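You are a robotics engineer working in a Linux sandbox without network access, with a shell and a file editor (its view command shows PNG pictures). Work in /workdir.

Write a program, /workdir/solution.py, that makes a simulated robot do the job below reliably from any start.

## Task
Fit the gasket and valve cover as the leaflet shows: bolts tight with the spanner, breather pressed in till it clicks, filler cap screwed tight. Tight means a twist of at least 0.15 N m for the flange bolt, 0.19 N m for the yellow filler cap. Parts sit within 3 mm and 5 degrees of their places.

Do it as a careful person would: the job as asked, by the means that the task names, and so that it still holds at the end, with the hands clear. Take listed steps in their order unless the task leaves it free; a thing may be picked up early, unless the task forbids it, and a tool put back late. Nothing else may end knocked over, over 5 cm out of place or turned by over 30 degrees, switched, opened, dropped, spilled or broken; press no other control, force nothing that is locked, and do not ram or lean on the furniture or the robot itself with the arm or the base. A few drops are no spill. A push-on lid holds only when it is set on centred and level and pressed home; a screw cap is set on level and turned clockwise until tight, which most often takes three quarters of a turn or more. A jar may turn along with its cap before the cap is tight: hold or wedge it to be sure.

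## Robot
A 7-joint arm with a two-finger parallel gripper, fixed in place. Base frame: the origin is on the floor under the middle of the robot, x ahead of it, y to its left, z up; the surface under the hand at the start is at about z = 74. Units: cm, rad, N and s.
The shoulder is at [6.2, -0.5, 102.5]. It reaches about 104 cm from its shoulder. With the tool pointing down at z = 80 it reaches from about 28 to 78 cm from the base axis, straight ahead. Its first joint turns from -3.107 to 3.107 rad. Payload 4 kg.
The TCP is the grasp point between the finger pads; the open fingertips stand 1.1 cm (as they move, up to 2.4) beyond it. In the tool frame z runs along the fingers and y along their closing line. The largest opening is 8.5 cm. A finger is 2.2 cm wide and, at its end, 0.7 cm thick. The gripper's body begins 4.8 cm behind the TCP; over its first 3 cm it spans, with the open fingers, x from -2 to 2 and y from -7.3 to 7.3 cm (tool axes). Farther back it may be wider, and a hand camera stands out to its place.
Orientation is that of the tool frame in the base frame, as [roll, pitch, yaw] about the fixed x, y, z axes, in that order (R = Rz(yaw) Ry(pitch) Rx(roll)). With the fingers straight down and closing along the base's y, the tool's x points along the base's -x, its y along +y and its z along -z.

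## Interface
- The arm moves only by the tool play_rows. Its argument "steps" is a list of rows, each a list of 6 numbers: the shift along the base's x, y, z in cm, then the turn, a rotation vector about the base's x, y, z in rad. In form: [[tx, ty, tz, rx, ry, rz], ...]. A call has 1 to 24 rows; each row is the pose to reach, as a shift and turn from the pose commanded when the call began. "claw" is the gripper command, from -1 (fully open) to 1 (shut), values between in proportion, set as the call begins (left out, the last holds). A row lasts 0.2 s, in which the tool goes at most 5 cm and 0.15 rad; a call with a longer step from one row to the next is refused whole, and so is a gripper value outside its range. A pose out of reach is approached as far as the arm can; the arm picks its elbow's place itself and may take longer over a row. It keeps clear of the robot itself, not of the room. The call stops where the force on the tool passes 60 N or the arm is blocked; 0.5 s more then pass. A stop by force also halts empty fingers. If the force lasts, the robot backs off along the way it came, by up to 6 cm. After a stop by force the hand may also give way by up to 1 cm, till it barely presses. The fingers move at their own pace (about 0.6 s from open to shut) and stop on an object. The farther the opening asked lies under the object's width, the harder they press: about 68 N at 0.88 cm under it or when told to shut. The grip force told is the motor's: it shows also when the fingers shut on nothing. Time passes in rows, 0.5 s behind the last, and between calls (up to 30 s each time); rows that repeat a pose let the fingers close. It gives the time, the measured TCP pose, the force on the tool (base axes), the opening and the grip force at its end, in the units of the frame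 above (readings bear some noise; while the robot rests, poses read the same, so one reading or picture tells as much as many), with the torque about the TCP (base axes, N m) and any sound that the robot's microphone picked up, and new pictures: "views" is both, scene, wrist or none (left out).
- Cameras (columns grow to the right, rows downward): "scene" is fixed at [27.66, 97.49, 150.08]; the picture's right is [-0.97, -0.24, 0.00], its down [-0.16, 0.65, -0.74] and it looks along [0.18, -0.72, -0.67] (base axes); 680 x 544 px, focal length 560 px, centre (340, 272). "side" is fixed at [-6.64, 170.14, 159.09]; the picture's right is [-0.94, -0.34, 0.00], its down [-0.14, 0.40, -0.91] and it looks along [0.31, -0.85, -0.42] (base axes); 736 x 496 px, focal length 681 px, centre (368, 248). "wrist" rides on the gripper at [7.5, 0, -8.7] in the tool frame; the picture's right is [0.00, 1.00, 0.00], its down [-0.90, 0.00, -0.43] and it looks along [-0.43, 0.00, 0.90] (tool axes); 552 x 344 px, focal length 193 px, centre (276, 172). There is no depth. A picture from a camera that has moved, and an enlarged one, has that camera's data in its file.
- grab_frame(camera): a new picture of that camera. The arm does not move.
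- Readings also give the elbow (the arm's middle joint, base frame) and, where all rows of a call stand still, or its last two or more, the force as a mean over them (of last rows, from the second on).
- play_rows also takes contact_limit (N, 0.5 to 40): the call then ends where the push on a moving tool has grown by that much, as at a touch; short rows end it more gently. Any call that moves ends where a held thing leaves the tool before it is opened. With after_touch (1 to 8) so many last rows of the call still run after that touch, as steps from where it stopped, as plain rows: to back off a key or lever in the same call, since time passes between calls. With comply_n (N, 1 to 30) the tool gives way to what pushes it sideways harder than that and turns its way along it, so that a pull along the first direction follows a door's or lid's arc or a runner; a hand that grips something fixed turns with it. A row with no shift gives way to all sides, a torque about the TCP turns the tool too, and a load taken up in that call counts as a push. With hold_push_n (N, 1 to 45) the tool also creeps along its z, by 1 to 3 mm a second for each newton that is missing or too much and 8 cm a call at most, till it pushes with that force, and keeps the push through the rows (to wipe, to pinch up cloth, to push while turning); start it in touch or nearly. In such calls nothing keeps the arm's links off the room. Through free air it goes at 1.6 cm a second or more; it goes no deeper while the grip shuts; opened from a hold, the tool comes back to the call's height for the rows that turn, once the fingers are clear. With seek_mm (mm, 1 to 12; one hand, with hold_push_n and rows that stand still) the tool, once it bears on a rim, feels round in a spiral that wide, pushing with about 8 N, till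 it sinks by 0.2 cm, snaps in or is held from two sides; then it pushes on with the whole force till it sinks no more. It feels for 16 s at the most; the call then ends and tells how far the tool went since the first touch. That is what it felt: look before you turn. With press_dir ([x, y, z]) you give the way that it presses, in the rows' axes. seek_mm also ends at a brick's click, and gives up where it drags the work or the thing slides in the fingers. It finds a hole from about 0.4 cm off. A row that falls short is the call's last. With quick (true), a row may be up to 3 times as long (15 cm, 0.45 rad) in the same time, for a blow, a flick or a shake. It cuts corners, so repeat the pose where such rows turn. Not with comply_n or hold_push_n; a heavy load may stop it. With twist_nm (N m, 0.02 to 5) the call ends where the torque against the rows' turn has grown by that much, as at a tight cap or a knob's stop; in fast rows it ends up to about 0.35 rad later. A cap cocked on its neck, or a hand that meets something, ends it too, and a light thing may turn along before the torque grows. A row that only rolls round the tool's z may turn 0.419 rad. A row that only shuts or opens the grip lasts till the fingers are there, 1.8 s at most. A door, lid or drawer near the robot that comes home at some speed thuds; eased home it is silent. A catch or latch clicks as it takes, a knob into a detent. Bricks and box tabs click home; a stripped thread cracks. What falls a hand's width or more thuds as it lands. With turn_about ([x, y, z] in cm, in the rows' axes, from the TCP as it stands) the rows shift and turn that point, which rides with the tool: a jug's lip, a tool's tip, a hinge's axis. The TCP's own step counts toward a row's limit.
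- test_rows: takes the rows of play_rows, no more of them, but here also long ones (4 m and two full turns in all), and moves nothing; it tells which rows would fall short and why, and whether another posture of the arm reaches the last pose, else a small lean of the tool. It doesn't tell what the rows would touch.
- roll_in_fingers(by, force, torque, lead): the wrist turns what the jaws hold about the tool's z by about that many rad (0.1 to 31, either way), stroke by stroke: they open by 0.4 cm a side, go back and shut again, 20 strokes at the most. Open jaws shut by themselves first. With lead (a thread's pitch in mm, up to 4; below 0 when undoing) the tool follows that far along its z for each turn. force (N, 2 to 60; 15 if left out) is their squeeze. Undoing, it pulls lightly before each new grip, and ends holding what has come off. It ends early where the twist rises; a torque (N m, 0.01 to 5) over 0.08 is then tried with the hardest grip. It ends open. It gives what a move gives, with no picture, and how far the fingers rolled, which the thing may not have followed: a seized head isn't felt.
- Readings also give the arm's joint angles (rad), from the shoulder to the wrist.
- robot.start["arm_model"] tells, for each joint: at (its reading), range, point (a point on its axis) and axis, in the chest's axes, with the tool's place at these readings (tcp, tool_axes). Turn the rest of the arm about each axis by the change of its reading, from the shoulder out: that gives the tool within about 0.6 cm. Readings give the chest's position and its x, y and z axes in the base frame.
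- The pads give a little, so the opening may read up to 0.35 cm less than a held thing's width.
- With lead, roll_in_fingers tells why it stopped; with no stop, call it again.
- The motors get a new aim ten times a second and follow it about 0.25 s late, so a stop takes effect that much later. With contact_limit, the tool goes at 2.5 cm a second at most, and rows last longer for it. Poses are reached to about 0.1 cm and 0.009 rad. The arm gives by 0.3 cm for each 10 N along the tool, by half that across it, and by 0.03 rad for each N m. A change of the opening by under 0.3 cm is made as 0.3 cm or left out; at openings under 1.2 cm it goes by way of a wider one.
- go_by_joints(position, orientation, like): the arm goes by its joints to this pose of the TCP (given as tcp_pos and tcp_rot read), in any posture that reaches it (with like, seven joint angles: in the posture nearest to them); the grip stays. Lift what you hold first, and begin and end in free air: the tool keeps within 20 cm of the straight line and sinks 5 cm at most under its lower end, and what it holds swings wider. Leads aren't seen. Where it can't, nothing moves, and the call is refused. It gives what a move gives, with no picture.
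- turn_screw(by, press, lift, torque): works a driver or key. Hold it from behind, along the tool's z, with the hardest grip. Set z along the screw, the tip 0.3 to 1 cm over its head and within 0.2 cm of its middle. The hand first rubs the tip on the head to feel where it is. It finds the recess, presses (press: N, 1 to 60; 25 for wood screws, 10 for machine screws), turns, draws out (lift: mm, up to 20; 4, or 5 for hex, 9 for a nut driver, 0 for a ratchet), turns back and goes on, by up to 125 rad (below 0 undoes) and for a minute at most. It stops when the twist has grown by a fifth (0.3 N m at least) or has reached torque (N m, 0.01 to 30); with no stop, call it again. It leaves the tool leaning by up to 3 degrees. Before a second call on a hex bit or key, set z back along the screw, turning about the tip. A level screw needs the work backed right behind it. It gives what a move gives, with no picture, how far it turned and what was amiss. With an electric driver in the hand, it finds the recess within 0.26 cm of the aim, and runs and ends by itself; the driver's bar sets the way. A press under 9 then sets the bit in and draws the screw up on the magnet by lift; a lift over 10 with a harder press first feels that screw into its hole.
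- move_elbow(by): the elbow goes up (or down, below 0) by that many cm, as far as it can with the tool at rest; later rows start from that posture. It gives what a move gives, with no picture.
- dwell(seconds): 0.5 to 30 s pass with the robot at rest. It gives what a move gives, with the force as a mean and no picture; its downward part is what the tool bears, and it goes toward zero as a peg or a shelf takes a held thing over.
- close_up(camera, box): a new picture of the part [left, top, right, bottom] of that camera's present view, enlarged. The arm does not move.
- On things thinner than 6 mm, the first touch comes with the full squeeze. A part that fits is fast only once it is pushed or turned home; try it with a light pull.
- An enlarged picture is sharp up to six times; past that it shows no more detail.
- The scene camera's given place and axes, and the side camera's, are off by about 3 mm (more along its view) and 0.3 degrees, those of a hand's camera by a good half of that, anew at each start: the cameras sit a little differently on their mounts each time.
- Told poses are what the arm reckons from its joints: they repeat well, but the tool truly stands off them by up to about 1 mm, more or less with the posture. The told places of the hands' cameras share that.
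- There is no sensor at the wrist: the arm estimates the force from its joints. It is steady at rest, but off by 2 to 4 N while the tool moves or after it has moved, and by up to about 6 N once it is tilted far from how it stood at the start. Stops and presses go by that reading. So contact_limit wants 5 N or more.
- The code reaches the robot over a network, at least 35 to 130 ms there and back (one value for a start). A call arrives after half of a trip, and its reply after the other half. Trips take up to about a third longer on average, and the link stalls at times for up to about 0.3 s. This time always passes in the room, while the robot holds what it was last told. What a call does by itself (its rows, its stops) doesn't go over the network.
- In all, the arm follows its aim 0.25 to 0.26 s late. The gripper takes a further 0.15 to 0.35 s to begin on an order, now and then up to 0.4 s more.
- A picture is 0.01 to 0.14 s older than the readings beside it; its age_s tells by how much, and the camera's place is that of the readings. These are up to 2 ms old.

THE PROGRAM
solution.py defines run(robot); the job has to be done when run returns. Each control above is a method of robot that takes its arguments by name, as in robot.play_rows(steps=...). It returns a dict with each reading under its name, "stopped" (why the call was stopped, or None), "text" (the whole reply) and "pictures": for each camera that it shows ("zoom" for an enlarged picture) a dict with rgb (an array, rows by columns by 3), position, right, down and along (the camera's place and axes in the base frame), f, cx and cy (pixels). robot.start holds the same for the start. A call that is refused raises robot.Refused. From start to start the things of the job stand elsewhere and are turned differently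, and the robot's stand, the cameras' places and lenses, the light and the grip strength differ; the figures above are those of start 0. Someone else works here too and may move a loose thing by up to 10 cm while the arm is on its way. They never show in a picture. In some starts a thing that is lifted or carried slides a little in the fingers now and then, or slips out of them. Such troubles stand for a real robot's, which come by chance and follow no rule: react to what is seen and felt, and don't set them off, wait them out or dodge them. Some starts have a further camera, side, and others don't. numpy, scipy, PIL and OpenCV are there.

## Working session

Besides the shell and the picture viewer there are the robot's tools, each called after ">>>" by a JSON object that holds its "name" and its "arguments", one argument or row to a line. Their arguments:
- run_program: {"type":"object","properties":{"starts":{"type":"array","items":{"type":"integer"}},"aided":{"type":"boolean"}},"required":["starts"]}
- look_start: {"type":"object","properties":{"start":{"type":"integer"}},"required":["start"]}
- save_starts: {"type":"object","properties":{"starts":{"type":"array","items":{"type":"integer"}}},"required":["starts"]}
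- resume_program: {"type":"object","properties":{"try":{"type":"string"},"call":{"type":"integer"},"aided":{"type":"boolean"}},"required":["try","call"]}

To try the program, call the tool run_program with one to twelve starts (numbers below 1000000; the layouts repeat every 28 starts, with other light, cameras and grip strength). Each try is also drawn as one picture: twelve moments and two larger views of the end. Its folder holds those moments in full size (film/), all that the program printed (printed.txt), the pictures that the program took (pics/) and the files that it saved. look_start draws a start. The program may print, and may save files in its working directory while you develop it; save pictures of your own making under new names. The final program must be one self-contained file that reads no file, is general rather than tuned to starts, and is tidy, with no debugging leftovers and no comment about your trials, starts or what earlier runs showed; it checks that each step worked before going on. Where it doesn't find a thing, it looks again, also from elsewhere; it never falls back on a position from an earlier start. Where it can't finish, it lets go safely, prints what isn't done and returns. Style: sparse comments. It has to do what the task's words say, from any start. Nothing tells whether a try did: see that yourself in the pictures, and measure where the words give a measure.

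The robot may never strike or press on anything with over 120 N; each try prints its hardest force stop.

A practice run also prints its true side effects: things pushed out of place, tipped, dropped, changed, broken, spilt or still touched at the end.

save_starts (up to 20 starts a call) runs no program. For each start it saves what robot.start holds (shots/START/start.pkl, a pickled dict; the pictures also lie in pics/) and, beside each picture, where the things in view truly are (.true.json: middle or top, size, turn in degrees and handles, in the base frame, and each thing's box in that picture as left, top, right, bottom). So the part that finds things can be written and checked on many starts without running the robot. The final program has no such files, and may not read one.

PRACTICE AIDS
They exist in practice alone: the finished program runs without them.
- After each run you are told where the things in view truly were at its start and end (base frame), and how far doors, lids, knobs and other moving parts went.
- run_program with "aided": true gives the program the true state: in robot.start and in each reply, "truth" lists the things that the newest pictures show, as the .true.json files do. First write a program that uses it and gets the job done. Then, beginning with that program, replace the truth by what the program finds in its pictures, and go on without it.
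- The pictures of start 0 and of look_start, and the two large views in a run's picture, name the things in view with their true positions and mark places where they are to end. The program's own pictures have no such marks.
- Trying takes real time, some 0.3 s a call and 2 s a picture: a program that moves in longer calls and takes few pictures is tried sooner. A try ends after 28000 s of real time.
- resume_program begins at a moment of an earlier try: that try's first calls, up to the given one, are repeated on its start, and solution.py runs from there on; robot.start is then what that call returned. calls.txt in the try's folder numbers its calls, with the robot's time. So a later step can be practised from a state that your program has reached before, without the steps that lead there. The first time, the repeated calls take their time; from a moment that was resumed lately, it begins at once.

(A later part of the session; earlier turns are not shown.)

```bash
cd /workdir && cat src/c_fit.py src/c_match.py src/d_parts.py
```

```text
# ---------------------------------------------------------------- fitting shapes to pictures

def circle(centre, radius, n=32, axis=2):
    a = np.arange(n) * 2 * np.pi / n
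    return np.roll(np.column_stack([np.cos(a), np.sin(a), 0 * a]), axis + 1, 1) * radius + centre


def cuboid(low, high, bevel=0.0):
    corners = np.stack(np.meshgrid(*zip(low, high)), -1).reshape(-1, 3).astype(float)
    if not bevel:
        return corners
    inward = np.sign(corners.mean(0) - corners) * bevel
    outs = unit([[1, 0, 0], [0, 1, 0], [0, 0, 1], [1, 1, 0], [1, 0, 1], [0, 1, 1], [1, 1, 1]])
    return np.vstack([corners + inward * (1 - out) for out in outs])


def post(x, y, profile, n=32):
    """An upright solid of revolution from (height, radius) pairs."""
    return np.vstack([circle([x, y, z], r, n) for z, r in profile])


def rod(profile, n=32):
    """A solid of revolution round x from (x, radius) pairs."""
    return np.vstack([circle([x, 0, 0], r, n, 0) for x, r in profile])


class Shape:
    """Convex pieces that stand out by cue, and the rims of holes that stand out by rim_cue."""

    def __init__(self, pieces=(), cue=None, rims=(), rim_cue=None):
        self.pieces, self.cue, self.rims, self.rim_cue = list(pieces), cue, list(rims), rim_cue
        self.points = np.vstack(self.pieces + self.rims)
        self.middle = (self.points.min(0) + self.points.max(0)) / 2

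    def placed(self, pose):
        return [pose(piece) for piece in self.pieces]

    def moved(self, pose):
        return Shape(self.placed(pose), self.cue, [pose(rim) for rim in self.rims], self.rim_cue)


def shadow(view, pieces, grow=0):
    """The part of the picture that convex pieces cover."""
    mask = np.zeros(view.rgb.shape[:2], np.uint8)
    for piece in pieces:
        uv = np.clip(view.project(piece), -2e4, 2e4)
        cv2.fillConvexPoly(mask, cv2.convexHull(np.round(uv * 16).astype(np.int32)), 1, shift=4)
    return cv2.dilate(mask, np.ones((2 * grow + 1,) * 2, np.uint8)) > 0


def sample(image, uv):
    """Values of a picture at a grid of places, which has two axes before the last."""
    uv = uv.astype(np.float32)
    return cv2.remap(image, uv[..., 0], uv[..., 1], cv2.INTER_LINEAR, borderMode=cv2.BORDER_REPLICATE)


def lookup(mask, uv):
    at = np.clip(np.round(uv), 0, np.array(mask.shape[1::-1]) - 1).astype(int)
    return mask[at[..., 1], at[..., 0]]


def outline(view, pose, pieces):
    """Points on the outline of the pieces, and the outward normals in the picture."""
    points, normals = [], []
    for piece in pieces:
        uv = view.project(pose(piece))
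        loop = cv2.convexHull(uv.astype(np.float32), returnPoints=False)[:, 0]
        loop = np.r_[loop, loop[0]]
        sides = np.diff(uv[loop], axis=0)
        run = np.r_[0, np.cumsum(np.linalg.norm(sides, axis=1) + 1e-9)]
        n = int(np.clip(run[-1] / 4, 14, 300))
        at = (np.arange(n) + 0.5) * run[-1] / n
        points.append(np.column_stack([np.interp(at, run, piece[loop, k]) for k in range(3)]))
        normals.append(unit(sides[np.searchsorted(run, at) - 1][:, ::-1] * [1, -1] + 1e-9))
    points, normals = np.vstack(points), np.vstack(normals)
    uv, body = view.project(pose(points)), shadow(view, [pose(piece) for piece in pieces])
    keep = view.inside(uv, 2) & ~lookup(body, uv + 2 * normals) & ~lookup(body, uv + 4 * normals)
    return points[keep], normals[keep]


class Edges:
    """Where a picture shows an edge near each outline point."""

    def __init__(self, view, image, pose, pieces, reach, hidden):
        points, normals = outline(view, pose, pieces)
        keep = ~lookup(hidden, view.project(pose(points)))
        self.view, self.points, self.normals = view, points[keep], normals[keep]
        self.found, self.weight, self.scale = np.zeros((0, 2)), np.zeros(0), 1.0
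        if not keep.any():
            return
        world = pose(self.points)
        uv = view.project(world)
        self.scale = view.f / np.median((world - view.pose.p) @ view.pose.R[:, 2])
        span = float(np.clip(reach * self.scale, 2.5, 60))
        side = self.normals[:, None, ::-1] * [1, -1]

        def across(picture, middle, along):
            line = middle[:, None] + along[:, None] * self.normals[:, None]
            return sum(sample(picture, line + k * side).astype(np.float32) for k in (-1.5, -0.5, 0.5, 1.5)) / 4

        along = np.arange(-np.ceil(span) - 3, np.ceil(span) + 3.1, 0.5)
        profile = across(image, uv, along)
        fall, drop = (profile[:, 6 - k:len(along) - 6 - k] - profile[:, 6 + k:len(along) - 6 + k] for k in (2, 5))
        if profile.ndim == 3:
            fall, drop = np.linalg.norm(fall, axis=2), np.linalg.norm(drop, axis=2)
        along, fall = along[7:-7], fall + 0.5 * drop
        peak = (fall[:, 1:-1] >= fall[:, :-2]) & (fall[:, 1:-1] > fall[:, 2:])
        liking = peak * np.sqrt(np.maximum(fall[:, 1:-1], 0)) * np.exp(-0.4 * (along / span) ** 2)
        rows, best = np.arange(len(uv)), liking.argmax(1)
        self.found = uv + along[best, None] * self.normals
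        self.weight = np.clip(drop[rows, best + 1], 0, 1) ** 2 * (liking.max(1) > 0)

        # The edge lies where half of the outer colour is mixed in, whatever the shading inside.
        colours = across(view.rgb, self.found, np.arange(-3.25, 3.3, 0.5))
        inner, outer = colours[:, :2].mean(1), colours[:, -2:].mean(1)
        tone = unit(inner + 3)
        axis = outer - inner - 0.95 * tone * np.sum((outer - inner) * tone, 1, keepdims=True)
        mix = np.einsum("nkc,nc->nk", colours - inner[:, None], axis)
        mix /= np.sum((outer - inner) * axis, 1, keepdims=True) + 1e-3
        self.found += np.clip(3.5 - 0.5 * np.clip(mix, 0, 1).sum(1, keepdims=True), -1.5, 1.5) * self.normals

    def misses(self, pose):
        return np.sum((self.view.project(pose(self.points)) - self.found) * self.normals, 1)


def nudge(x):
    return Pose(x[:3], rot(x[3:]))


class Fit:
    """The pose of a shape in some views; freedom is how far it may be off along and round its own axes.

    quality is the share of the outline that lies on an edge.
    """

    def __init__(self, views, shape, guess, freedom, reach=0.5, hiding=()):
        freedom = np.array(freedom, float)
        free = np.flatnonzero(freedom)
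        layers = []
        for view in views:
            hidden = shadow(view, list(hiding) + finger_pieces(view.opening, view.tool), 4)
            if shape.cue is finger_cue:
                hidden[:] = False
            layers += [(view, cue(view.rgb).astype(np.float32), pieces, hidden)
                       for cue, pieces in ((shape.cue, shape.pieces), (shape.rim_cue, shape.rims)) if cue]
        x = np.zeros(6)
        for r in np.geomspace(reach, min(reach, 0.05), 6):
            self.edges = [Edges(view, image, guess * nudge(x), pieces, r, hidden)
                          for view, image, pieces, hidden in layers]
            weight = np.concatenate([e.weight for e in self.edges])
            spread = np.concatenate([np.full(len(e.weight), max(0.3 * r * e.scale, 0.5)) for e in self.edges])
            for _ in range(4):
                miss = self.misses(guess * nudge(x)) / spread
                J = np.column_stack([(self.misses(guess * nudge(x + 1e-4 * np.eye(6)[k])) / spread - miss) / 1e-4
                                     for k in free])
                w = 0.25 * weight / (1 + miss ** 2 / 2) ** 2
                stiff = freedom[free] ** -2.0
                x[free] -= np.linalg.solve(J.T @ (w[:, None] * J) + np.diag(stiff), J.T @ (w * miss) + stiff * x[free])
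        self.pose = guess * nudge(x)
        on_edge = (np.abs(self.misses(self.pose)) < 2.5 * spread) & (weight > 0.2)
        self.quality = on_edge.sum() / max(len(on_edge), 20)
        dev_fit(self, views)  # DEV

    def misses(self, pose):
        return np.concatenate([e.misses(pose) for e in self.edges])


def spot(view, shape, rest, cue, area, hiding=(), count=1):
    """Likely poses of a shape that lies as rest says, anywhere in area (frame, half sizes), best first."""
    frame, half = area
    pieces = shape.placed(rest)
    low, high = np.vstack(pieces).min(0), np.vstack(pieces).max(0)
    middle, size = (low + high) / 2, np.linalg.norm((high - low)[:2])
    step = 0.25 if size > 20 else 0.1
    frame = frame.at_height(middle[2] + 0.2 * (high[2] - low[2]))
    xs, ys = (np.arange(-round(h / step), round(h / step) + 1) * step for h in half)
    uv = view.project(frame(np.stack(np.meshgrid(xs, ys, [0]), -1)[:, :, 0]))
    image = cue(view.rgb) * ~shadow(view, list(hiding) + finger_pieces(view.opening, view.tool), 2)
    plan = sample(image.astype(np.float32), uv) * view.inside(uv)
    n = int(size / 2 / step) + 7
    angles = np.arange(0, 2 * np.pi, min(0.17, 4 * step / size))
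    best, turn = np.full(plan.shape, -1.0), np.zeros(plan.shape)
    for angle in angles:
        body = np.zeros((2 * n + 1,) * 2, np.uint8)
        for piece in pieces:
            xy = ((piece - middle) @ rot(Z * angle).T)[:, :2] / step + n
            cv2.fillConvexPoly(body, cv2.convexHull(np.round(xy * 16).astype(np.int32)), 1, shift=4)
        ring = cv2.dilate(body, cv2.getStructuringElement(cv2.MORPH_ELLIPSE, (11, 11))) - body
        score = cv2.filter2D(plan, -1, body / body.sum() - ring / ring.sum(), borderType=cv2.BORDER_CONSTANT)
        turn[score > best], best = angle, np.maximum(best, score)
    found = []
    for _ in range(count):
        _, score, _, (col, row) = cv2.minMaxLoc(best)
        pose = frame * flat([xs[col], ys[row], middle[2] - frame.p[2]], turn[row, col]) * Pose(-middle) * rest
        found.append((score, pose))
        xy = ((np.vstack(pieces) - middle) @ rot(Z * turn[row, col]).T)[:, :2] / step + (col, row)
        cv2.fillConvexPoly(best, cv2.convexHull(np.round(xy).astype(np.int32)), -1)
    return found


# ---------------------------------------------------------------- matching things in any pose

DICE = np.random.default_rng(1)


def posed(rows, points):
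    """The points under each row of shift and turn."""
    return points @ Rotation.from_rotvec(rows[:, 3:]).as_matrix().transpose(0, 2, 1) + rows[:, None, :3]


def breed(score, rows, spread, rounds, kept=30, brood=12):
    """The best rows of shift and turn, after trying ever closer round the better ones."""
    marks = score(rows)
    for shrink in np.geomspace(1, 0.1, rounds):
        order = np.argsort(-marks)[:kept]
        a, b, c = rows[DICE.choice(order, (3, kept * brood))]
        young = a + (b - c) * DICE.random((len(a), 1)) ** 3 + DICE.normal(size=a.shape) * spread * shrink
        rows, marks = np.vstack([rows[order], young]), np.r_[marks[order], score(young)]
    return rows[np.argsort(-marks)[:kept]]


def surface(view, pieces, uv, margin):
    """How far along each ray the nearest of the pieces lies, grown by margin; inf where none does."""
    rays, depth = view.ray(uv), np.full(len(uv), np.inf)
    for piece in pieces:
        planes = ConvexHull(np.vstack([piece + margin * d for d in (X, Y, Z, -X, -Y, -Z)])).equations
        slope = rays @ planes[:, :3].T + 1e-9
        t = -(planes[:, :3] @ view.pose.p + planes[:, 3]) / slope
        enter, leave = np.where(slope < 0, t, 0).max(1), np.where(slope > 0, t, np.inf).min(1)
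        depth = np.where(enter < leave, np.minimum(depth, enter + margin), depth)
    return depth


def edge_field(rgb, blur=0.3):
    """Edges as vectors at twice their angle, so that their sign does not count."""
    gx, gy = (gaussian_filter(np.sqrt(rgb + 4.0), (1, 1, 0), order=o) for o in ((0, 1, 0), (1, 0, 0)))
    tensor = ((gx + 1j * gy) ** 2).sum(2) + 1e-9
    field = tensor / np.abs(tensor) * np.log1p(np.sqrt(np.abs(tensor)) / 0.25)
    return cv2.GaussianBlur(np.dstack([field.real, field.imag]).astype(np.float32), (0, 0), blur)


class Likeness:
    """The edges that a held thing showed the hand camera when it was gripped."""

    def __init__(self, view, pieces):
        field = edge_field(view.rgb)
        uv = np.argwhere(shadow(view, pieces, 10) & (np.linalg.norm(field, axis=2) > 0.55))[:, ::-1]
        uv = DICE.permutation(uv)[:2500]
        depth = surface(view, pieces, uv, 0.15)
        keep = depth < surface(view, finger_pieces(view.opening, view.tool), uv, 0.08)
        self.pads = Pose(Z * (fingertip(view.opening) - 0.5))
        self.points = (view.tool * self.pads).inv()(view.pose.p + view.ray(uv[keep]) * depth[keep, None])
        self.edges = field[uv[keep, 1], uv[keep, 0]]

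    def slide(self, view):
        """How the thing has moved in the tool's frame since then."""
        frame, loose = view.tool * self.pads, np.array([0.5, 0.04, 0.25, 0.01, 0.2, 0.01])

        def score(field, n, rows):
            seen = sample(field, view.project(frame(posed(rows, self.points[:n]))))
            return (seen * self.edges[:n]).mean((1, 2)) / (1 + 0.01 * ((rows / loose) ** 2).sum(1))

        rough, fine = partial(score, edge_field(view.rgb, 3), 250), partial(score, edge_field(view.rgb), 1200)
        still = np.zeros((1, 6))
        rows = breed(rough, DICE.normal(size=(3000, 6)) * loose, loose / 6, 5)
        best = breed(fine, np.vstack([rows, still]), loose / 12, 12, 12, 8)[:1]
        ends = frame(posed(np.vstack([still, best]), self.points)) - view.pose.p
        shown = np.linalg.norm(np.cross(unit(ends[0]), ends[1]), axis=1).max()
        self.gain, self.best = shown, best[0]  # DEV
        return self.pads * nudge(best[0] * (shown > 0.13)) * self.pads.inv()


# ---------------------------------------------------------------- how the things look

BENCH_COLOUR = np.array([0.430, 0.333, 0.237])


def ramp(x, zero, one):
    return np.clip((x - zero) / (one - zero), 0, 1)


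def hues(rgb):
    """Logarithms of red over green and of green over blue."""
    c = np.log(cv2.GaussianBlur(rgb.astype(np.float32), (0, 0), 0.6) + 3)
    return c[..., 0] - c[..., 1], c[..., 1] - c[..., 2]


def brightness(rgb):
    level = cv2.GaussianBlur(rgb.astype(np.float32).mean(-1), (0, 0), 0.5)
    return level / (np.percentile(level[::4, ::4], 75) + 1)


def green_cue(rgb):
    u, v = hues(rgb)
    return ramp(u, -0.12, -0.35) * (v > -0.05)


def yellow_cue(rgb):
    u, v = hues(rgb)
    return ramp(1 - 1.5 * np.exp(-v), 0.0, 0.3) * ramp(v - 1.3 * u, 0.02, 0.2)


def grey_cue(rgb):
    u, v = hues(rgb)
    return ramp(np.abs(u) + np.abs(v), 0.5, 0.15)


def metal_cue(rgb):
    return grey_cue(rgb) * ramp(brightness(rgb), 0.25, 0.5)


def black_cue(rgb):
    return grey_cue(rgb) * ramp(brightness(rgb), 0.95, 0.65)


def cork_cue(rgb):
    u, v = hues(rgb)
    return ramp(u + v, 0.66, 0.82) * ramp(v - u, 0.0, 0.1) * ramp(v - u, 0.5, 0.35)


def hole_cue(rgb):
    return -1.2 * np.log(brightness(rgb) + 0.35)


def finger_cue(rgb):
    return 2.0 * np.dstack(hues(rgb) + (0.5 * np.log(brightness(rgb) + 0.5),))


def any_edge(rgb):
    return 3.5 * np.dstack(hues(rgb) + (np.log(brightness(rgb) + 0.4),))


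# ---------------------------------------------------------------- the things' shapes, in cm

def finger_pieces(width, pose):
    h, tip, pieces = width / 2, fingertip(width), []
    arc = np.linspace(0, np.pi / 2, 5)
    edge = [(s * (0.65 + 0.45 * np.cos(a)), tip - 0.45 + 0.45 * np.sin(a)) for s in (-1, 1) for a in arc]
    edge += [(-1.1, tip - 3.75), (1.1, tip - 3.75)]
    for side in (np.array([1, -1, 1]), np.ones(3)):
        pieces += [side * [(x, y, z) for x, z in edge for y in (h, h + 0.65)],
                   side * np.vstack([cuboid((-0.75, h + 0.6, tip - 4), (0.75, h + 1.3, tip - 1.2)),
                                     cuboid((-0.75, h + 0.6, tip - 4), (0.75, h + 1.1, tip - 0.65))]),
                   side * cuboid((-1.4, h + 0.1, tip - 6.5), (1.4, h + 3.3, tip - 4.2)),
                   side * cuboid((-2.0, h + 0.1, tip - 8.0), (2.0, h + 1.4, tip - 3.8))]
    return [pose(piece) for piece in pieces]


BOLT_HOLES = np.array([[-6.4, 9.5], [6.4, -5.5], [-6.4, -9.5], [6.4, 5.5]])


def ears(low, high, radius=1.15):
    return [np.vstack([post(x, y, [(low, radius), (high, radius)], 24),
                       cuboid((0.7 * x, y - 0.95, low), (x, y + 0.95, high))]) for x, y in BOLT_HOLES]


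HEAD_HEIGHT = 7.8
HEAD = Shape([cuboid((-5.5, -13, -6.5), (5.5, 13, 0), 0.2)] + ears(-2.0, 0, 1.12), metal_cue,
             [circle([x, y, 0], 0.37) for x, y in BOLT_HOLES], hole_cue)

GASKET_THICK = 0.3
GASKET = Shape([cuboid((-5.4, -12.9, 0), (-4.05, 12.9, 0.3)) * s for s in ([1, 1, 1], [-1, 1, 1])]
               + [cuboid((-5.4, 11.35, 0), (5.4, 12.9, 0.3)) * s for s in ([1, 1, 1], [1, -1, 1])]
               + ears(0, 0.3, 1.17), any_edge)

BOSS_HEIGHT = 3.4
FILLER = np.array([0.0, 8.1, 4.4])
GROMMET = np.array([0.0, -8.6, 4.0])
COVER = Shape([cuboid((-4.55, -11.8, 0), (4.55, 11.8, 3.4), 0.2), cuboid((-5.4, -12.9, 0), (5.4, 12.9, 0.5), 0.15),
               cuboid((-2, -4.3, 3), (2, 3.7, 5.4), 0.2), post(*FILLER[:2], [(3, 2.1), (FILLER[2], 2.05)])]
              + ears(0, BOSS_HEIGHT, 1.12), metal_cue,
              [circle([x, y, BOSS_HEIGHT], 0.39) for x, y in BOLT_HOLES] + [circle(GROMMET, 1.03)], hole_cue)

# A bolt's x runs from the underside of its flange to its tip, the breather's from its shoulder down its spigot.
BOLT = Shape([rod([(-0.82, 0.574), (-0.1, 0.574)], 6), rod([(-0.12, 0.66), (0, 0.66)]),
              rod([(0, 0.28), (4.2, 0.28), (4.3, 0.19)])], yellow_cue)
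BOLT_HEAD = Shape(BOLT.pieces[:2], yellow_cue)
BREATHER = Shape([rod([(-2.0, 0.91), (0, 0.91)]), rod([(0, 0.57), (1.05, 0.57), (1.2, 0.46)]),
                  rod([(-3.0, 0.42), (-1.9, 0.42)]), rod([(-3.4, 0.4), (-2.97, 0.5)])], black_cue)

CAP_RIM = np.array([(2.38 + 0.2 * np.cos(6 * a)) * heading(a) for a in np.radians(np.arange(-30, 31, 6))] + [(0, 0, 0)])
CAP = Shape([np.vstack([CAP_RIM + Z * 1.05, CAP_RIM + Z * 2.1]) @ rot(Z * k * np.pi / 3) for k in range(6)]
            + [cuboid((-2.2, -0.6, 2), (2.2, 0.6, 3.4), 0.2), post(0, 0, [(0, 1.5), (1, 1.5)])], yellow_cue)


def face(outline, z):
    return np.array([(x, y, z) for x, y in outline])


# The spanner's origin lies between its open jaws, its shaft along -x. Its sides mirror the bench, so only tops count.
JAW_ANGLE = np.radians(15)
JAWS = [face(o, 0.23) * [1, s, 1] @ rot(Z * JAW_ANGLE).T for s in (-1, 1) for o in (
    [(-1.33, 0), (-1.25, 0.55), (-0.4, 1.05), (-0.58, 0.15), (-0.58, 0)], [(-0.58, 0.15), (-0.4, 1.05), (-0.05, 0.53)],
    [(-0.05, 0.53), (-0.4, 1.05), (0.25, 1.05), (0.95, 0.72), (1.0, 0.53)])]
SPANNER = Shape(JAWS + [face([(-14.1, -0.3), (-14.1, 0.3), (-1.1, 0.5), (-1.1, -0.5)], 0.18),
                        circle([-14.8, 0, 0.35], 0.77)], grey_cue)


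# The leaflet's upper corner, from the middle of its foot.
LEAFLET = np.array([12.7, 21.0, 27.7])

BLOCK = Shape(rims=[circle([0, y, 0], 0.35) for y in (-6, -2, 2, 6)], rim_cue=hole_cue)


TABLE = 74.0
FLAT_FREEDOM = (1.0, 1.0, 0, 0, 0, 0.25)
ASKEW = (0, 0, 0.3, 0.03, 0.08, 0)


class Part:
    """A loose thing: its shape, how it lies, what makes it stand out, and how many there are."""

    def __init__(self, name, shape, rest, cue, count=1):
        self.name, self.shape, self.rest, self.cue, self.count = name, shape, rest, cue, count
        self.large = np.ptp(shape.points[:, 1]) > 20
        self.round = shape in (BOLT, BREATHER)
        self.freedom = np.add(FLAT_FREEDOM, (0, 0, 0, 0.4 * (shape is BOLT), 0, 0))

    def apart(self, a, b):
        """How far the thing's ends lie apart between two poses."""
        points = self.shape.points * (X if self.round else 1)
        return np.linalg.norm(a(points) - b(points), axis=1).max()

    def boxes(self, pose):
        return [(pose, piece.min(0), piece.max(0)) for piece in self.shape.pieces]


gasket = Part("gasket", GASKET, Pose(Z * (TABLE + 1.4)), cork_cue)
cover = Part("cover", COVER, Pose(Z * TABLE), metal_cue)
bolt = Part("bolt", BOLT, Pose(Z * (TABLE + 0.66), rot(Y * 0.09)), yellow_cue, len(BOLT_HOLES))
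spanner = Part("spanner", SPANNER, Pose(Z * (TABLE + 1.8)), grey_cue)
breather = Part("breather", BREATHER, Pose(Z * (TABLE + 0.93)), black_cue)
cap = Part("filler cap", CAP, Pose(Z * TABLE), yellow_cue)
PARTS = (gasket, cover, bolt, spanner, breather, cap)
```

```bash
cd /workdir && cat src/e_see.py src/f_bench.py src/g_holds.py
```

```text
# ---------------------------------------------------------------- seeing

def find_plate(views):
    """The green plate under the cylinder head, its x pointing away from the robot; or None."""
    step, half = 0.5, (80, 100)
    frame = Pose([30, 0, TABLE + 0.8])
    plans = [view.plan(frame, half, step) for view in views]
    green = np.mean([green_cue(rgb) * seen for rgb, seen in plans], 0).astype(np.float32)
    gx, gy = np.meshgrid(*[np.arange(-44, 45) * step] * 2)
    best, found = 0.12, None
    for yaw in np.radians(np.arange(0, 180, 3)):
        u, v = np.abs(gx * np.cos(yaw) + gy * np.sin(yaw)), np.abs(gy * np.cos(yaw) - gx * np.sin(yaw))
        rim = (u < 9) & (v < 14) & ((u > 5.4) | (v > 12.7))
        kernel = np.where(rim, 1.0, -1.0 * ((u < 12) & (v < 17))) / rim.sum()
        _, score, _, spot = cv2.minMaxLoc(cv2.filter2D(green, -1, kernel, borderType=cv2.BORDER_CONSTANT))
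        if score > best:
            p = frame(np.r_[np.array(spot) * step - half, 0])
            best, found = score, flat(p, bearing(p) + wrap(yaw - bearing(p), np.pi))
    return found


def find_leaflet(view, top):
    """The leaflet's stand behind the head, or None."""
    white = (grey_cue(view.rgb) * brightness(view.rgb)).astype(np.float32)
    along = np.linspace(-0.9, 0.9, 12)
    border = np.array([(a, s) for a in along for s in (-1, 1)] + [(s, a) for a in along for s in (-1, 1)])
    outward = np.trunc(border) * [0.025, 0.035]
    places = np.stack(np.meshgrid(np.arange(10, 34, 0.7), np.arange(-22, 22, 0.7), [0]), -1).reshape(-1, 1, 3)
    best, found = 0.2, None
    for yaw in np.arange(-0.4, 0.41, 0.03):
        inner, outer = (sample(white, view.project(top(places + flat(np.zeros(3), yaw)(
            np.outer(b[:, 0], LEAFLET * Y) + np.outer(b[:, 1] + 1, LEAFLET * (X + Z) / 2)))))
            for b in (border - outward, border + outward))
        score = np.clip(inner - outer, -0.6, 0.6).mean(1)
        if score.max() > best:
            best, found = score.max(), top * flat(places[score.argmax(), 0], yaw)
    say('leaflet', best)  # DEV
    return found


def calibrate(finger_fits, block_fits):
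    """The hand camera's true place against its told one, and the pose of the block that it saw."""
    block = block_fits[0].pose
    wobble = np.array([0.03] * 3 + [0.0008] * 3)
    prior = np.r_[[0.2] * 3, [0.004] * 3, 1, 1, 0.3, 1e-4, 1e-4, 0.1, np.tile(wobble, len(block_fits))]

    def misses(x):
        x = x * prior
        poses = [f.edges[0].view.tool for f in finger_fits]
        poses += [block * nudge(x[6:12]) * nudge(d) for d in x[12:].reshape(-1, 6)]
        out = [x / prior]
        for fit, pose in zip(finger_fits + block_fits, poses):
            for e in fit.edges:
                moved = e.view.pose * (e.view.told * nudge(x[:6])).inv() * pose
                good = np.sqrt(e.weight) * (np.abs(e.misses(fit.pose)) < 1.5)
                out.append(e.misses(moved) * good * 6 / np.sqrt(len(good) + 20))
        return np.concatenate(out)

    x = least_squares(misses, np.zeros(len(prior)), diff_step=1e-4, method="lm").x * prior
    return nudge(x[:6]), block * nudge(x[6:12])


def unrolled(pose):
    """The pose turned about its x so that its y is level."""
    y = unit(np.cross(Z, pose.R[:, 0]))
    return Pose(pose.p, np.column_stack([pose.R[:, 0], y, np.cross(pose.R[:, 0], y)]))


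def find(view, part, area, hiding=()):
    """The fits of what looks like the part in a view, lying in area (frame, half sizes)."""
    shape = part.shape
    turns = np.arange(3) * np.pi / 3 if part is cap else (0, np.pi)
    rest = part.rest.shifted(Z * (area[0].p[2] - TABLE))
    fits = []
    for score, pose in spot(view, shape, rest, part.cue, area, hiding, part.count + 1):
        if score < 0.3:
            break
        fit = max((Fit([view], shape, pose.turned(Z * a, pose(shape.middle)), part.freedom,
                       1.5 if part is cover else 0.5, hiding) for a in turns), key=lambda f: f.quality)
        fit.score = score * fit.quality
        if fit.quality > 0.4:
            fits.append(fit)
    return fits


def hexagon(view, frame, across, reach=0.25, turn=np.pi / 6, rim=None):
    """A hexagon near the origin of frame, in its plane and with corners along x, perhaps inside a round rim.

    Returns its pose, its size against the one expected, and how clearly its sides show.
    """
    step, half = 0.01, 1.0 + reach
    level = np.log(view.plan(frame, (half, half), step)[0] + 20.0)
    gx, gy = (gaussian_filter(level, (1.4, 1.4, 0), order=o) for o in ((0, 1, 0), (1, 0, 0)))
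    tensor = np.dstack([(gx * gx).sum(2), (gx * gy).sum(2), (gy * gy).sum(2)]).astype(np.float32)
    tensor = cv2.GaussianBlur(tensor, (0, 0), 1.0)
    facing = np.pi / 6 + np.arange(6)[:, None] * np.pi / 3 + np.zeros(9)
    points = (across / 2 + 1j * np.linspace(-0.23, 0.23, 9)) * np.exp(1j * facing)
    if rim:
        facing = np.vstack([facing, facing + np.linspace(-0.46, 0.46, 9)])
        points = np.vstack([points, rim * np.exp(1j * facing[6:])])

    def sides(centres, yaw, scale):
        at = (np.reshape(centres, (-1, 1)) + scale * points.ravel() * np.exp(1j * yaw)) / step
        xx, xy, yy = np.moveaxis(sample(tensor, np.dstack([at.real, at.imag]) + round(half / step)), 2, 0)
        twice = 2 * (facing.ravel() + yaw)
        edge = np.sqrt(np.maximum((xx - yy) * np.cos(twice) + 2 * xy * np.sin(twice), 0))
        return np.log1p(edge / 0.015).reshape(len(at), -1, 9).mean(2)

    grid = np.arange(-reach, reach + 0.001, 0.02)
    centres = (grid + 1j * grid[:, None]).ravel()
    tries = [(yaw, scale) for yaw in np.arange(-turn, turn + 0.001, 0.05)
             for scale in ((0.92, 0.96, 1, 1.04, 1.08) if rim else (0.98, 1.02))]
    scores = np.array([sides(centres, *t).mean(1) for t in tries])
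    k, c = np.unravel_index(scores.argmax(), scores.shape)
    x = np.r_[centres[c].real, centres[c].imag, tries[k]]
    x = minimize(lambda x: -sides(x[0] + 1j * x[1], *x[2:]).mean(), x, method="Nelder-Mead",
                 options=dict(initial_simplex=np.vstack([x, x + 0.012 * np.eye(4)]), xatol=5e-4)).x
    return frame * flat([x[0], x[1], 0], x[2]), x[3], np.sort(sides(x[0] + 1j * x[1], *x[2:])[0])[:4].mean()


# ---------------------------------------------------------------- keeping track of the bench

# What is fixed round the cylinder head, as boxes from the middle of its foot.
FIXTURES = ([((-27, -64, -5), (60, 64, 0)), ((-9, -14, 0), (9, 14, 0.8)),
             ((-5.5, -13, 0), (5.5, 13, HEAD_HEIGHT)), ((-1.9, -11, 0), (1.9, 11, HEAD_HEIGHT + 2.6)),
             ((-19, -8, 0), (-16, 8, 2.2)), ((-19, -10, 0), (-16, 10, 0.4)),
             ((-19, 19.5, 0), (-16, 22.5, 2.2)), ((-19, 17.7, 0), (-16, 24.3, 0.4)),
             ((-19, -33, 0), (-16, -21, 0.9)), ((-2.2, -38.5, 0), (0.2, -22.5, 0.9))]
            + [((-8.7, y - 31.1, 0), (6.7, y - 29.9, 1.4)) for y in (-7.4, -2, 2, 7.4)]
            + [((x - 1.1, y - 1.1, HEAD_HEIGHT - 2), (x + 1.1, y + 1.1, HEAD_HEIGHT)) for x, y in BOLT_HOLES])
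SURVEY = ((-12, -26), (-15, 8), (-14, 42), (6, 32))
SURVEY_AGAIN = ((10, 4), (6, -18), (-19, -10), (-19, 24), (0, 20), (0, 52), (-8, -46))
OUTLOOKS = sorted(((turn, back, aside, more) for turn in (0, 0.4, -0.4, 0.9, -0.9, 1.5, -1.5, np.pi)
                   for back in (0, 0.15, -0.15, 0.3, -0.3, 0.45, 0.6, 0.8) for aside in (0, 0.2, -0.2, 0.5, -0.5)
                   for more in (0, 4, 9)), key=lambda o: abs(o[0]) + 2 * np.hypot(o[1], o[2]) + 0.08 * o[3])


def corners(frame, x, y):
    return frame([[i * x, j * y, 0] for i in (-1, 1) for j in (-1, 1)])


class Bench:
    """What is where, and the looking that finds it out."""

    def __init__(self, arm):
        self.arm = arm
        self.head = self.leaflet = None
        self.loose = {part: [] for part in PARTS}
        self.fitted = {part: [] for part in PARTS}

    @property
    def top(self):
        return self.head.at_height(TABLE)

    def obstacles(self, skip=None):
        items = [(self.top, low, high) for low, high in FIXTURES]
        sheet = self.leaflet * Pose(R=rot(Y * np.arctan2(LEAFLET[0], LEAFLET[2])))
        items.append((sheet, (-1.2, -LEAFLET[1] - 1.2, 0), (14, LEAFLET[1] + 1.2, np.hypot(*LEAFLET[::2]) + 1)))
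        for part in PARTS:
            for pose in self.loose[part] + self.fitted[part]:
                items += part.boxes(pose) if pose is not skip else []
        return Boxes(items)

    def hiding(self):
        return HEAD.placed(self.head) + [piece for pose in self.fitted[cover] for piece in COVER.placed(pose)]

    def go(self, goal, q=None, load=None):
        self.arm.go(goal, self.obstacles(), q, load)

    def look(self, target, distance, yaw=None, unlike=None):
        """Brings the hand camera to see target as steeply as it can, and well aside from the view unlike."""
        outward = heading(bearing(target - SHOULDER))
        yaw = bearing(outward) if yaw is None else yaw
        obstacles = self.obstacles()
        for turn, back, aside, more in OUTLOOKS:
            tilt = np.cross(outward, Z) * back + outward * aside
            sight = rot(tilt) @ Z
            if unlike and sight @ unit(unlike.pose.p - target) > np.cos(0.42):
                continue
            pose = self.arm.eye(target, distance + more, yaw + turn, tilt)
            q = posture(pose, 0.25)
            beam = np.array([np.r_[target + sight * d, 1.0] for d in range(7, 18, 2)])
            if q is not None and obstacles.gaps(beam).min() > 0 and obstacles.to_arm(q, hand_spheres(FULLY_OPEN)) > 2:
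                return self.arm.go(pose, obstacles, q)
        raise Trouble("a place cannot be looked at")

    def balance(self, view, camera):
        rgb, seen = view.plan(self.top * Pose([-8, 0, 0]), (17, 60), 0.5)
        colour = np.median(rgb[seen], 0)
        self.arm.gain[camera] = self.arm.gain[camera] * BENCH_COLOUR * colour.sum() / colour

    def find_head(self):
        arm = self.arm
        plate = find_plate([arm.cameras["scene"], arm.cameras["wrist"]])
        if plate is None:
            raise Trouble("the cylinder head was not found")
        self.head = plate.at_height(TABLE + HEAD_HEIGHT)
        self.balance(arm.cameras["scene"], "scene")
        self.leaflet = find_leaflet(arm.snap(plate.p, "scene", 999), self.top) or self.top * Pose(13 * X)
        self.look(self.top([-12, 0, 0]), 42, self.head.yaw)
        self.balance(arm.snap(self.head.p, margin=999), "wrist")
        self.head = Fit([arm.snap(corners(self.head, 7.6, 13), margin=3)], HEAD, self.head, (2, 2, 0, 0, 0, 0.1), 2.0).pose
        pads = Shape([finger_pieces(arm.opening, Pose())[k] for k in (0, 1, 4, 5)], finger_cue)
        fingers = Fit([arm.snap(arm.pose(pads.points), margin=0.3)], pads, arm.pose, [0.3] * 3 + [0.005] * 3, 0.4)
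        block, fits = self.top * Pose([-17.5, 0, 2.2]), []
        for turn in (1.4, 0, -1.4):
            self.look(block.p, 24, self.head.yaw + turn)
            fits.append(Fit([arm.snap(block(BLOCK.points), margin=2)], BLOCK, block, (1, 1, 0.3, 0, 0, 0.05), 0.7))
        arm.correction["wrist"], block = calibrate([fingers], fits)
        dev_log('cal', fingers.quality, *[f.quality for f in fits])  # DEV
        self.look(self.head.p, 27, self.head.yaw)
        fit = Fit(self.tiles(self.head), HEAD, self.head, (1, 1, 0, 0, 0, 0.05), 0.8)
        self.head = fit.pose
        say('head', self.head, fit.quality, 'corr', arm.correction["wrist"], 'block', self.head.inv() * block)  # DEV

    def tiles(self, frame, height=0.0):
        """Enlarged pictures of the two ends of the head, the gasket or the cover."""
        return [self.arm.snap(frame(cuboid((-7.6, 3 * s, 0), (7.6, 13 * s, height))), margin=1) for s in (-1, 1)]

    def pictures(self, part, pose):
        if part.large:
            return self.tiles(pose, part.shape.points[:, 2].max())
        return [self.arm.snap(pose(part.shape.points), margin=1.0)]

    def scan(self, place, parts):
        area = self.top * Pose([place[0], place[1], 0])
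        self.look(area.p, 42, self.head.yaw)
        view = self.arm.snap(corners(area, 15, 24))
        return {part: find(view, part, (area, (20, 28)), self.hiding()) for part in parts}

    def unknown(self, part, fits):
        for fit in sorted(fits, key=lambda f: -f.score):
            middle = part.shape.middle
            if all(np.linalg.norm(fit.pose(middle) - pose(middle)) > 1.0 for pose in self.loose[part]):
                yield unrolled(fit.pose)

    def survey(self):
        scans = [self.scan(place, PARTS) for place in SURVEY]
        for part in PARTS:
            for pose in self.unknown(part, [fit for scan in scans for fit in scan[part]]):
                if len(self.loose[part]) < part.count:
                    self.loose[part].append(pose)
            dev_log(part.name, *[(np.round(f.pose.p[:2]).tolist(), round(float(f.score), 2), round(float(f.quality), 2)) for s in scans for f in s[part]])  # DEV
        say('survey', *[dev_err(part, pose) for part in PARTS for pose in self.loose[part]])  # DEV

    def measure(self, part, guess):
        """The pose of a part that lies near guess, from two sides; None if it is not there."""
        shape, distance = part.shape, 26 if part.large else 20
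        hiding = self.hiding() if guess.p[2] < self.head.p[2] - 1 else []
        self.look(guess(shape.middle), distance)
        views = self.pictures(part, guess)
        turns = (0, np.pi) if part.round else np.arange(3) * np.pi / 3 if part is cap else (0,)
        fit = max((Fit(views, shape, guess.turned(Z * a, guess(shape.middle)), part.freedom + ASKEW, 0.6, hiding)
                   for a in turns), key=lambda f: f.quality)
        if fit.quality < 0.4:
            say('not there', part.name, fit.quality)  # DEV
            return None
        self.look(fit.pose(shape.middle), distance, unlike=views[0])
        views += self.pictures(part, fit.pose)
        free = Fit(views, shape, fit.pose, part.freedom + ASKEW, 0.5, hiding)
        lying = Fit(views, shape, flat(free.pose.p * [1, 1, 0], free.pose.yaw) * part.rest, part.freedom, 0.3, hiding)
        fit = lying if part.apart(free.pose, lying.pose) < (0.25 if part.round else 0.6) else free
        say('measure', part.name, fit is lying, part.apart(free.pose, lying.pose), free.quality, lying.quality, dev_err(part, fit.pose))  # DEV
        return None if free.quality < 0.4 else unrolled(fit.pose) if part.round else fit.pose

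    def locate(self, part, guess=None):
        """Where a loose part lies now. If it is not at guess, it is looked for nearby and then all over."""
        places = SURVEY + SURVEY_AGAIN
        pose = guess and self.measure(part, guess)
        if guess:
            self.loose[part].remove(guess)
            places = (self.top.inv()(guess(part.shape.middle)),) + places
        for place in places:
            if not pose:
                candidates = self.unknown(part, self.scan(place, [part])[part])
                pose = next(filter(None, (self.measure(part, candidate) for candidate in candidates)), None)
        if not pose:
            raise Trouble("the %s was not found" % part.name)
        self.loose[part].append(pose)
        return pose


# ---------------------------------------------------------------- ways to hold things

UPRIGHT = rot(Y * np.pi / 2)
HOVER = 4.0


def pinch(at, yaw, lean, width):
    """The tool pose whose pads reach down to the point at, the hand leaning towards its camera."""
    pose = down(np.zeros(3), yaw).turned(np.cross(Z, heading(yaw)) * lean)
    middle, corner = pose([[0.65 * np.clip(k * lean, -1, 1), 0, fingertip(width) - 0.45] for k in (1.2, 1e3)])
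    return pose.shifted(at - np.r_[middle[:2], corner[2] - 0.45])


class Hold:
    """tool is the grasp in the thing's frame, held the thing in the tool's frame once the jaws have squared it."""

    def __init__(self, tool, width, gape, cost, squared=None, direct=True):
        self.tool, self.width, self.gape, self.cost, self.direct = tool, width, gape, cost, direct
        self.held = (squared or tool).inv()


def gasket_holds():
    for x, y, cost in ((-4.72, 4.3, 0), (-4.72, -4.3, 0), (4.72, 0, 1)):
        for side in (-1, 1):
            for lean in (0, -0.3, 0.3, -0.6):
                yield Hold(pinch([x, y, -0.1], side * np.pi / 2, lean, 1.35), 1.35, 3.0,
                           cost + (side * y > 0) + 3 * abs(lean), direct=abs(lean) < 0.4)
    for y in (-12.1, 12.1):
        for yaw in (0, np.pi):
            for lean in (0, -0.3, -0.6):
                yield Hold(pinch([0, y, -0.1], yaw, lean, 1.55), 1.55, 3.0, 2 + abs(lean), direct=False)


def cover_holds():
    for lean in np.radians([0, -8, 8, -16, 16, -24, 24, -32, 32, -40, -48]):
        for quarter in range(4):
            width, gape, cost = (4.0, 6.2, 0) if quarter % 2 else (8.0, FULLY_OPEN, 2.5)
            yield Hold(pinch([0, -0.3, 3.65], quarter * np.pi / 2, lean, width), width, gape, cost + 3 * abs(lean))


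def cap_holds():
    for yaw in (0, np.pi):
        for lean in (0, -0.25, 0.25, -0.5, 0.5, -0.75):
            square = pinch([0, 0, 2.3], yaw, lean, 1.2)
            for skew in (0, 0.35, -0.35):
                yield Hold(square.turned(Z * skew, np.zeros(3)), 1.2, 3.0 + 2 * abs(skew), 2 * abs(lean) + 3 * abs(skew),
                           square)
    for yaw in np.arange(6) * np.pi / 3:
        for lean in (0, -0.25, 0.25, -0.5, 0.5, -0.75):
            yield Hold(pinch([0, 0, 0.8], yaw, lean, 4.5), 4.5, 6.5, 1.5 + 2 * abs(lean))


def spanner_holds():
    for x, lean in ((-5.2, 0.0), (-5.2, 0.3), (-7.4, -0.35), (-9.0, -0.55), (-5.2, 0.6)):
        yield Hold(pinch([x, 0, -0.48], 0, lean, 0.9), 0.9, 2.6, abs(lean))


def rod_holds(width, depths, place, ends):
    """Holds across a lying bolt or breather, the camera on the side that will be up, and between its ends."""
    for lean in (0.5, 0.25, 0.05, -0.25, -0.5, -0.75):
        for depth in depths:
            square = pinch([place(lean), 0, -depth], np.pi, lean, width)
            cost = 0.8 * abs(lean - 0.3) + 4 * (depths[0] - depth)
            for skew, roll in [(s, 0) for s in (0, 0.3, -0.3, 0.6, -0.6)] + [(0, r) for r in (0.1, -0.1, 0.2, -0.2)]:
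                tool = square.turned(Z * skew, X * place(lean))
                for room in (1.3, 0.7):
                    gape = room + 2.2 * np.tan(abs(skew)) + width / np.cos(skew)
                    more = 4 * abs(skew) + 8 * abs(roll) + 1.3 - room
                    lying = Pose(R=rot(X * roll))
                    yield Hold(lying * tool, width, gape, cost + more, lying * square, direct=lean >= 0)
            if lean <= 0.25:
                yield Hold(pinch([place(0), 0, -depth], 0, lean, width), width, width + 1.2, cost, direct=False)
    length = ends[1] - ends[0]
    for yaw in (-np.pi / 2, np.pi / 2):
        for lean in (0, -0.25, 0.25, -0.5, 0.5, -0.75):
            for depth in (0.3, 0.1):
                yield Hold(pinch([sum(ends) / 2, 0, -depth], yaw, lean, length), length, length + 1.3,
                           3 + abs(lean) - depth, direct=False)


HOLDS = {part: sorted(holds, key=lambda hold: hold.cost) for part, holds in (
    (gasket, gasket_holds()), (cover, cover_holds()), (cap, cap_holds()), (spanner, spanner_holds()),
    (bolt, rod_holds(0.58, (0.42, 0.3, 0.18), lambda lean: 1.3 + 0.3 * abs(lean), (-0.83, 4.3))),
    (breather, rod_holds(1.9, (0.75, 0.5, 0.25), lambda lean: -1.3 - 0.5 * abs(lean), (-3.4, 1.2))))}


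def ease(pose, obstacles, widths, rise=HOVER, clearance=0.04):
    """How awkward it is to come down to pose, and the posture above it; None if it cannot be done."""
    spheres = np.vstack([hand_spheres(round(w, 1)) for w in widths])
    needed = clearance + 0.6 * ramp(spheres[:, 2], 0.0, -7.0)
    gaps = obstacles.gaps(carried(pose, spheres)) - needed
    if gaps.min() < 0:
        return None
    q = posture(pose)
    above = None if q is None else follow(q, between(pose, pose.shifted(rise * Z), 2))
    if above is None or obstacles.to_arm(q, HAND_BODY) < 0.6 or obstacles.to_arm(above, spheres) < 0.3:
        return None
    tight = max(1.0 - gaps[spheres[:, 2] < -2].min(), 0)
    return max(awkwardness(q), awkwardness(above)) + tight, above


def easiest(goals, held, obstacles, widths, **options):
    """The goal to which a held thing is brought most easily, as (cost, goal, posture above it); or None."""
    ways = [(ease(goal * held.inv(), obstacles, widths, **options), goal) for goal in goals]
    return min(((way[0], goal, way[1]) for way, goal in ways if way), key=lambda w: w[0], default=None)


def choose_hold(holds, thing, obstacles, onward):
    """The best of the holds as (cost, hold, posture above it), or None; onward gives a hold's later cost, or None."""
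    best = None
    for hold in holds:
        if best and hold.cost >= best[0]:
            break
        way = ease(thing * hold.tool, obstacles, (hold.width, hold.gape))
        later = way and onward(hold, obstacles)
        if later is not None and (not best or hold.cost + way[0] + later < best[0]):
            best = hold.cost + way[0] + later, hold, way[1]
    return best


def upright_at(point):
    return [Pose(point, rot(Z * a) @ UPRIGHT) for a in np.radians(np.arange(0, 360, 15))]
```

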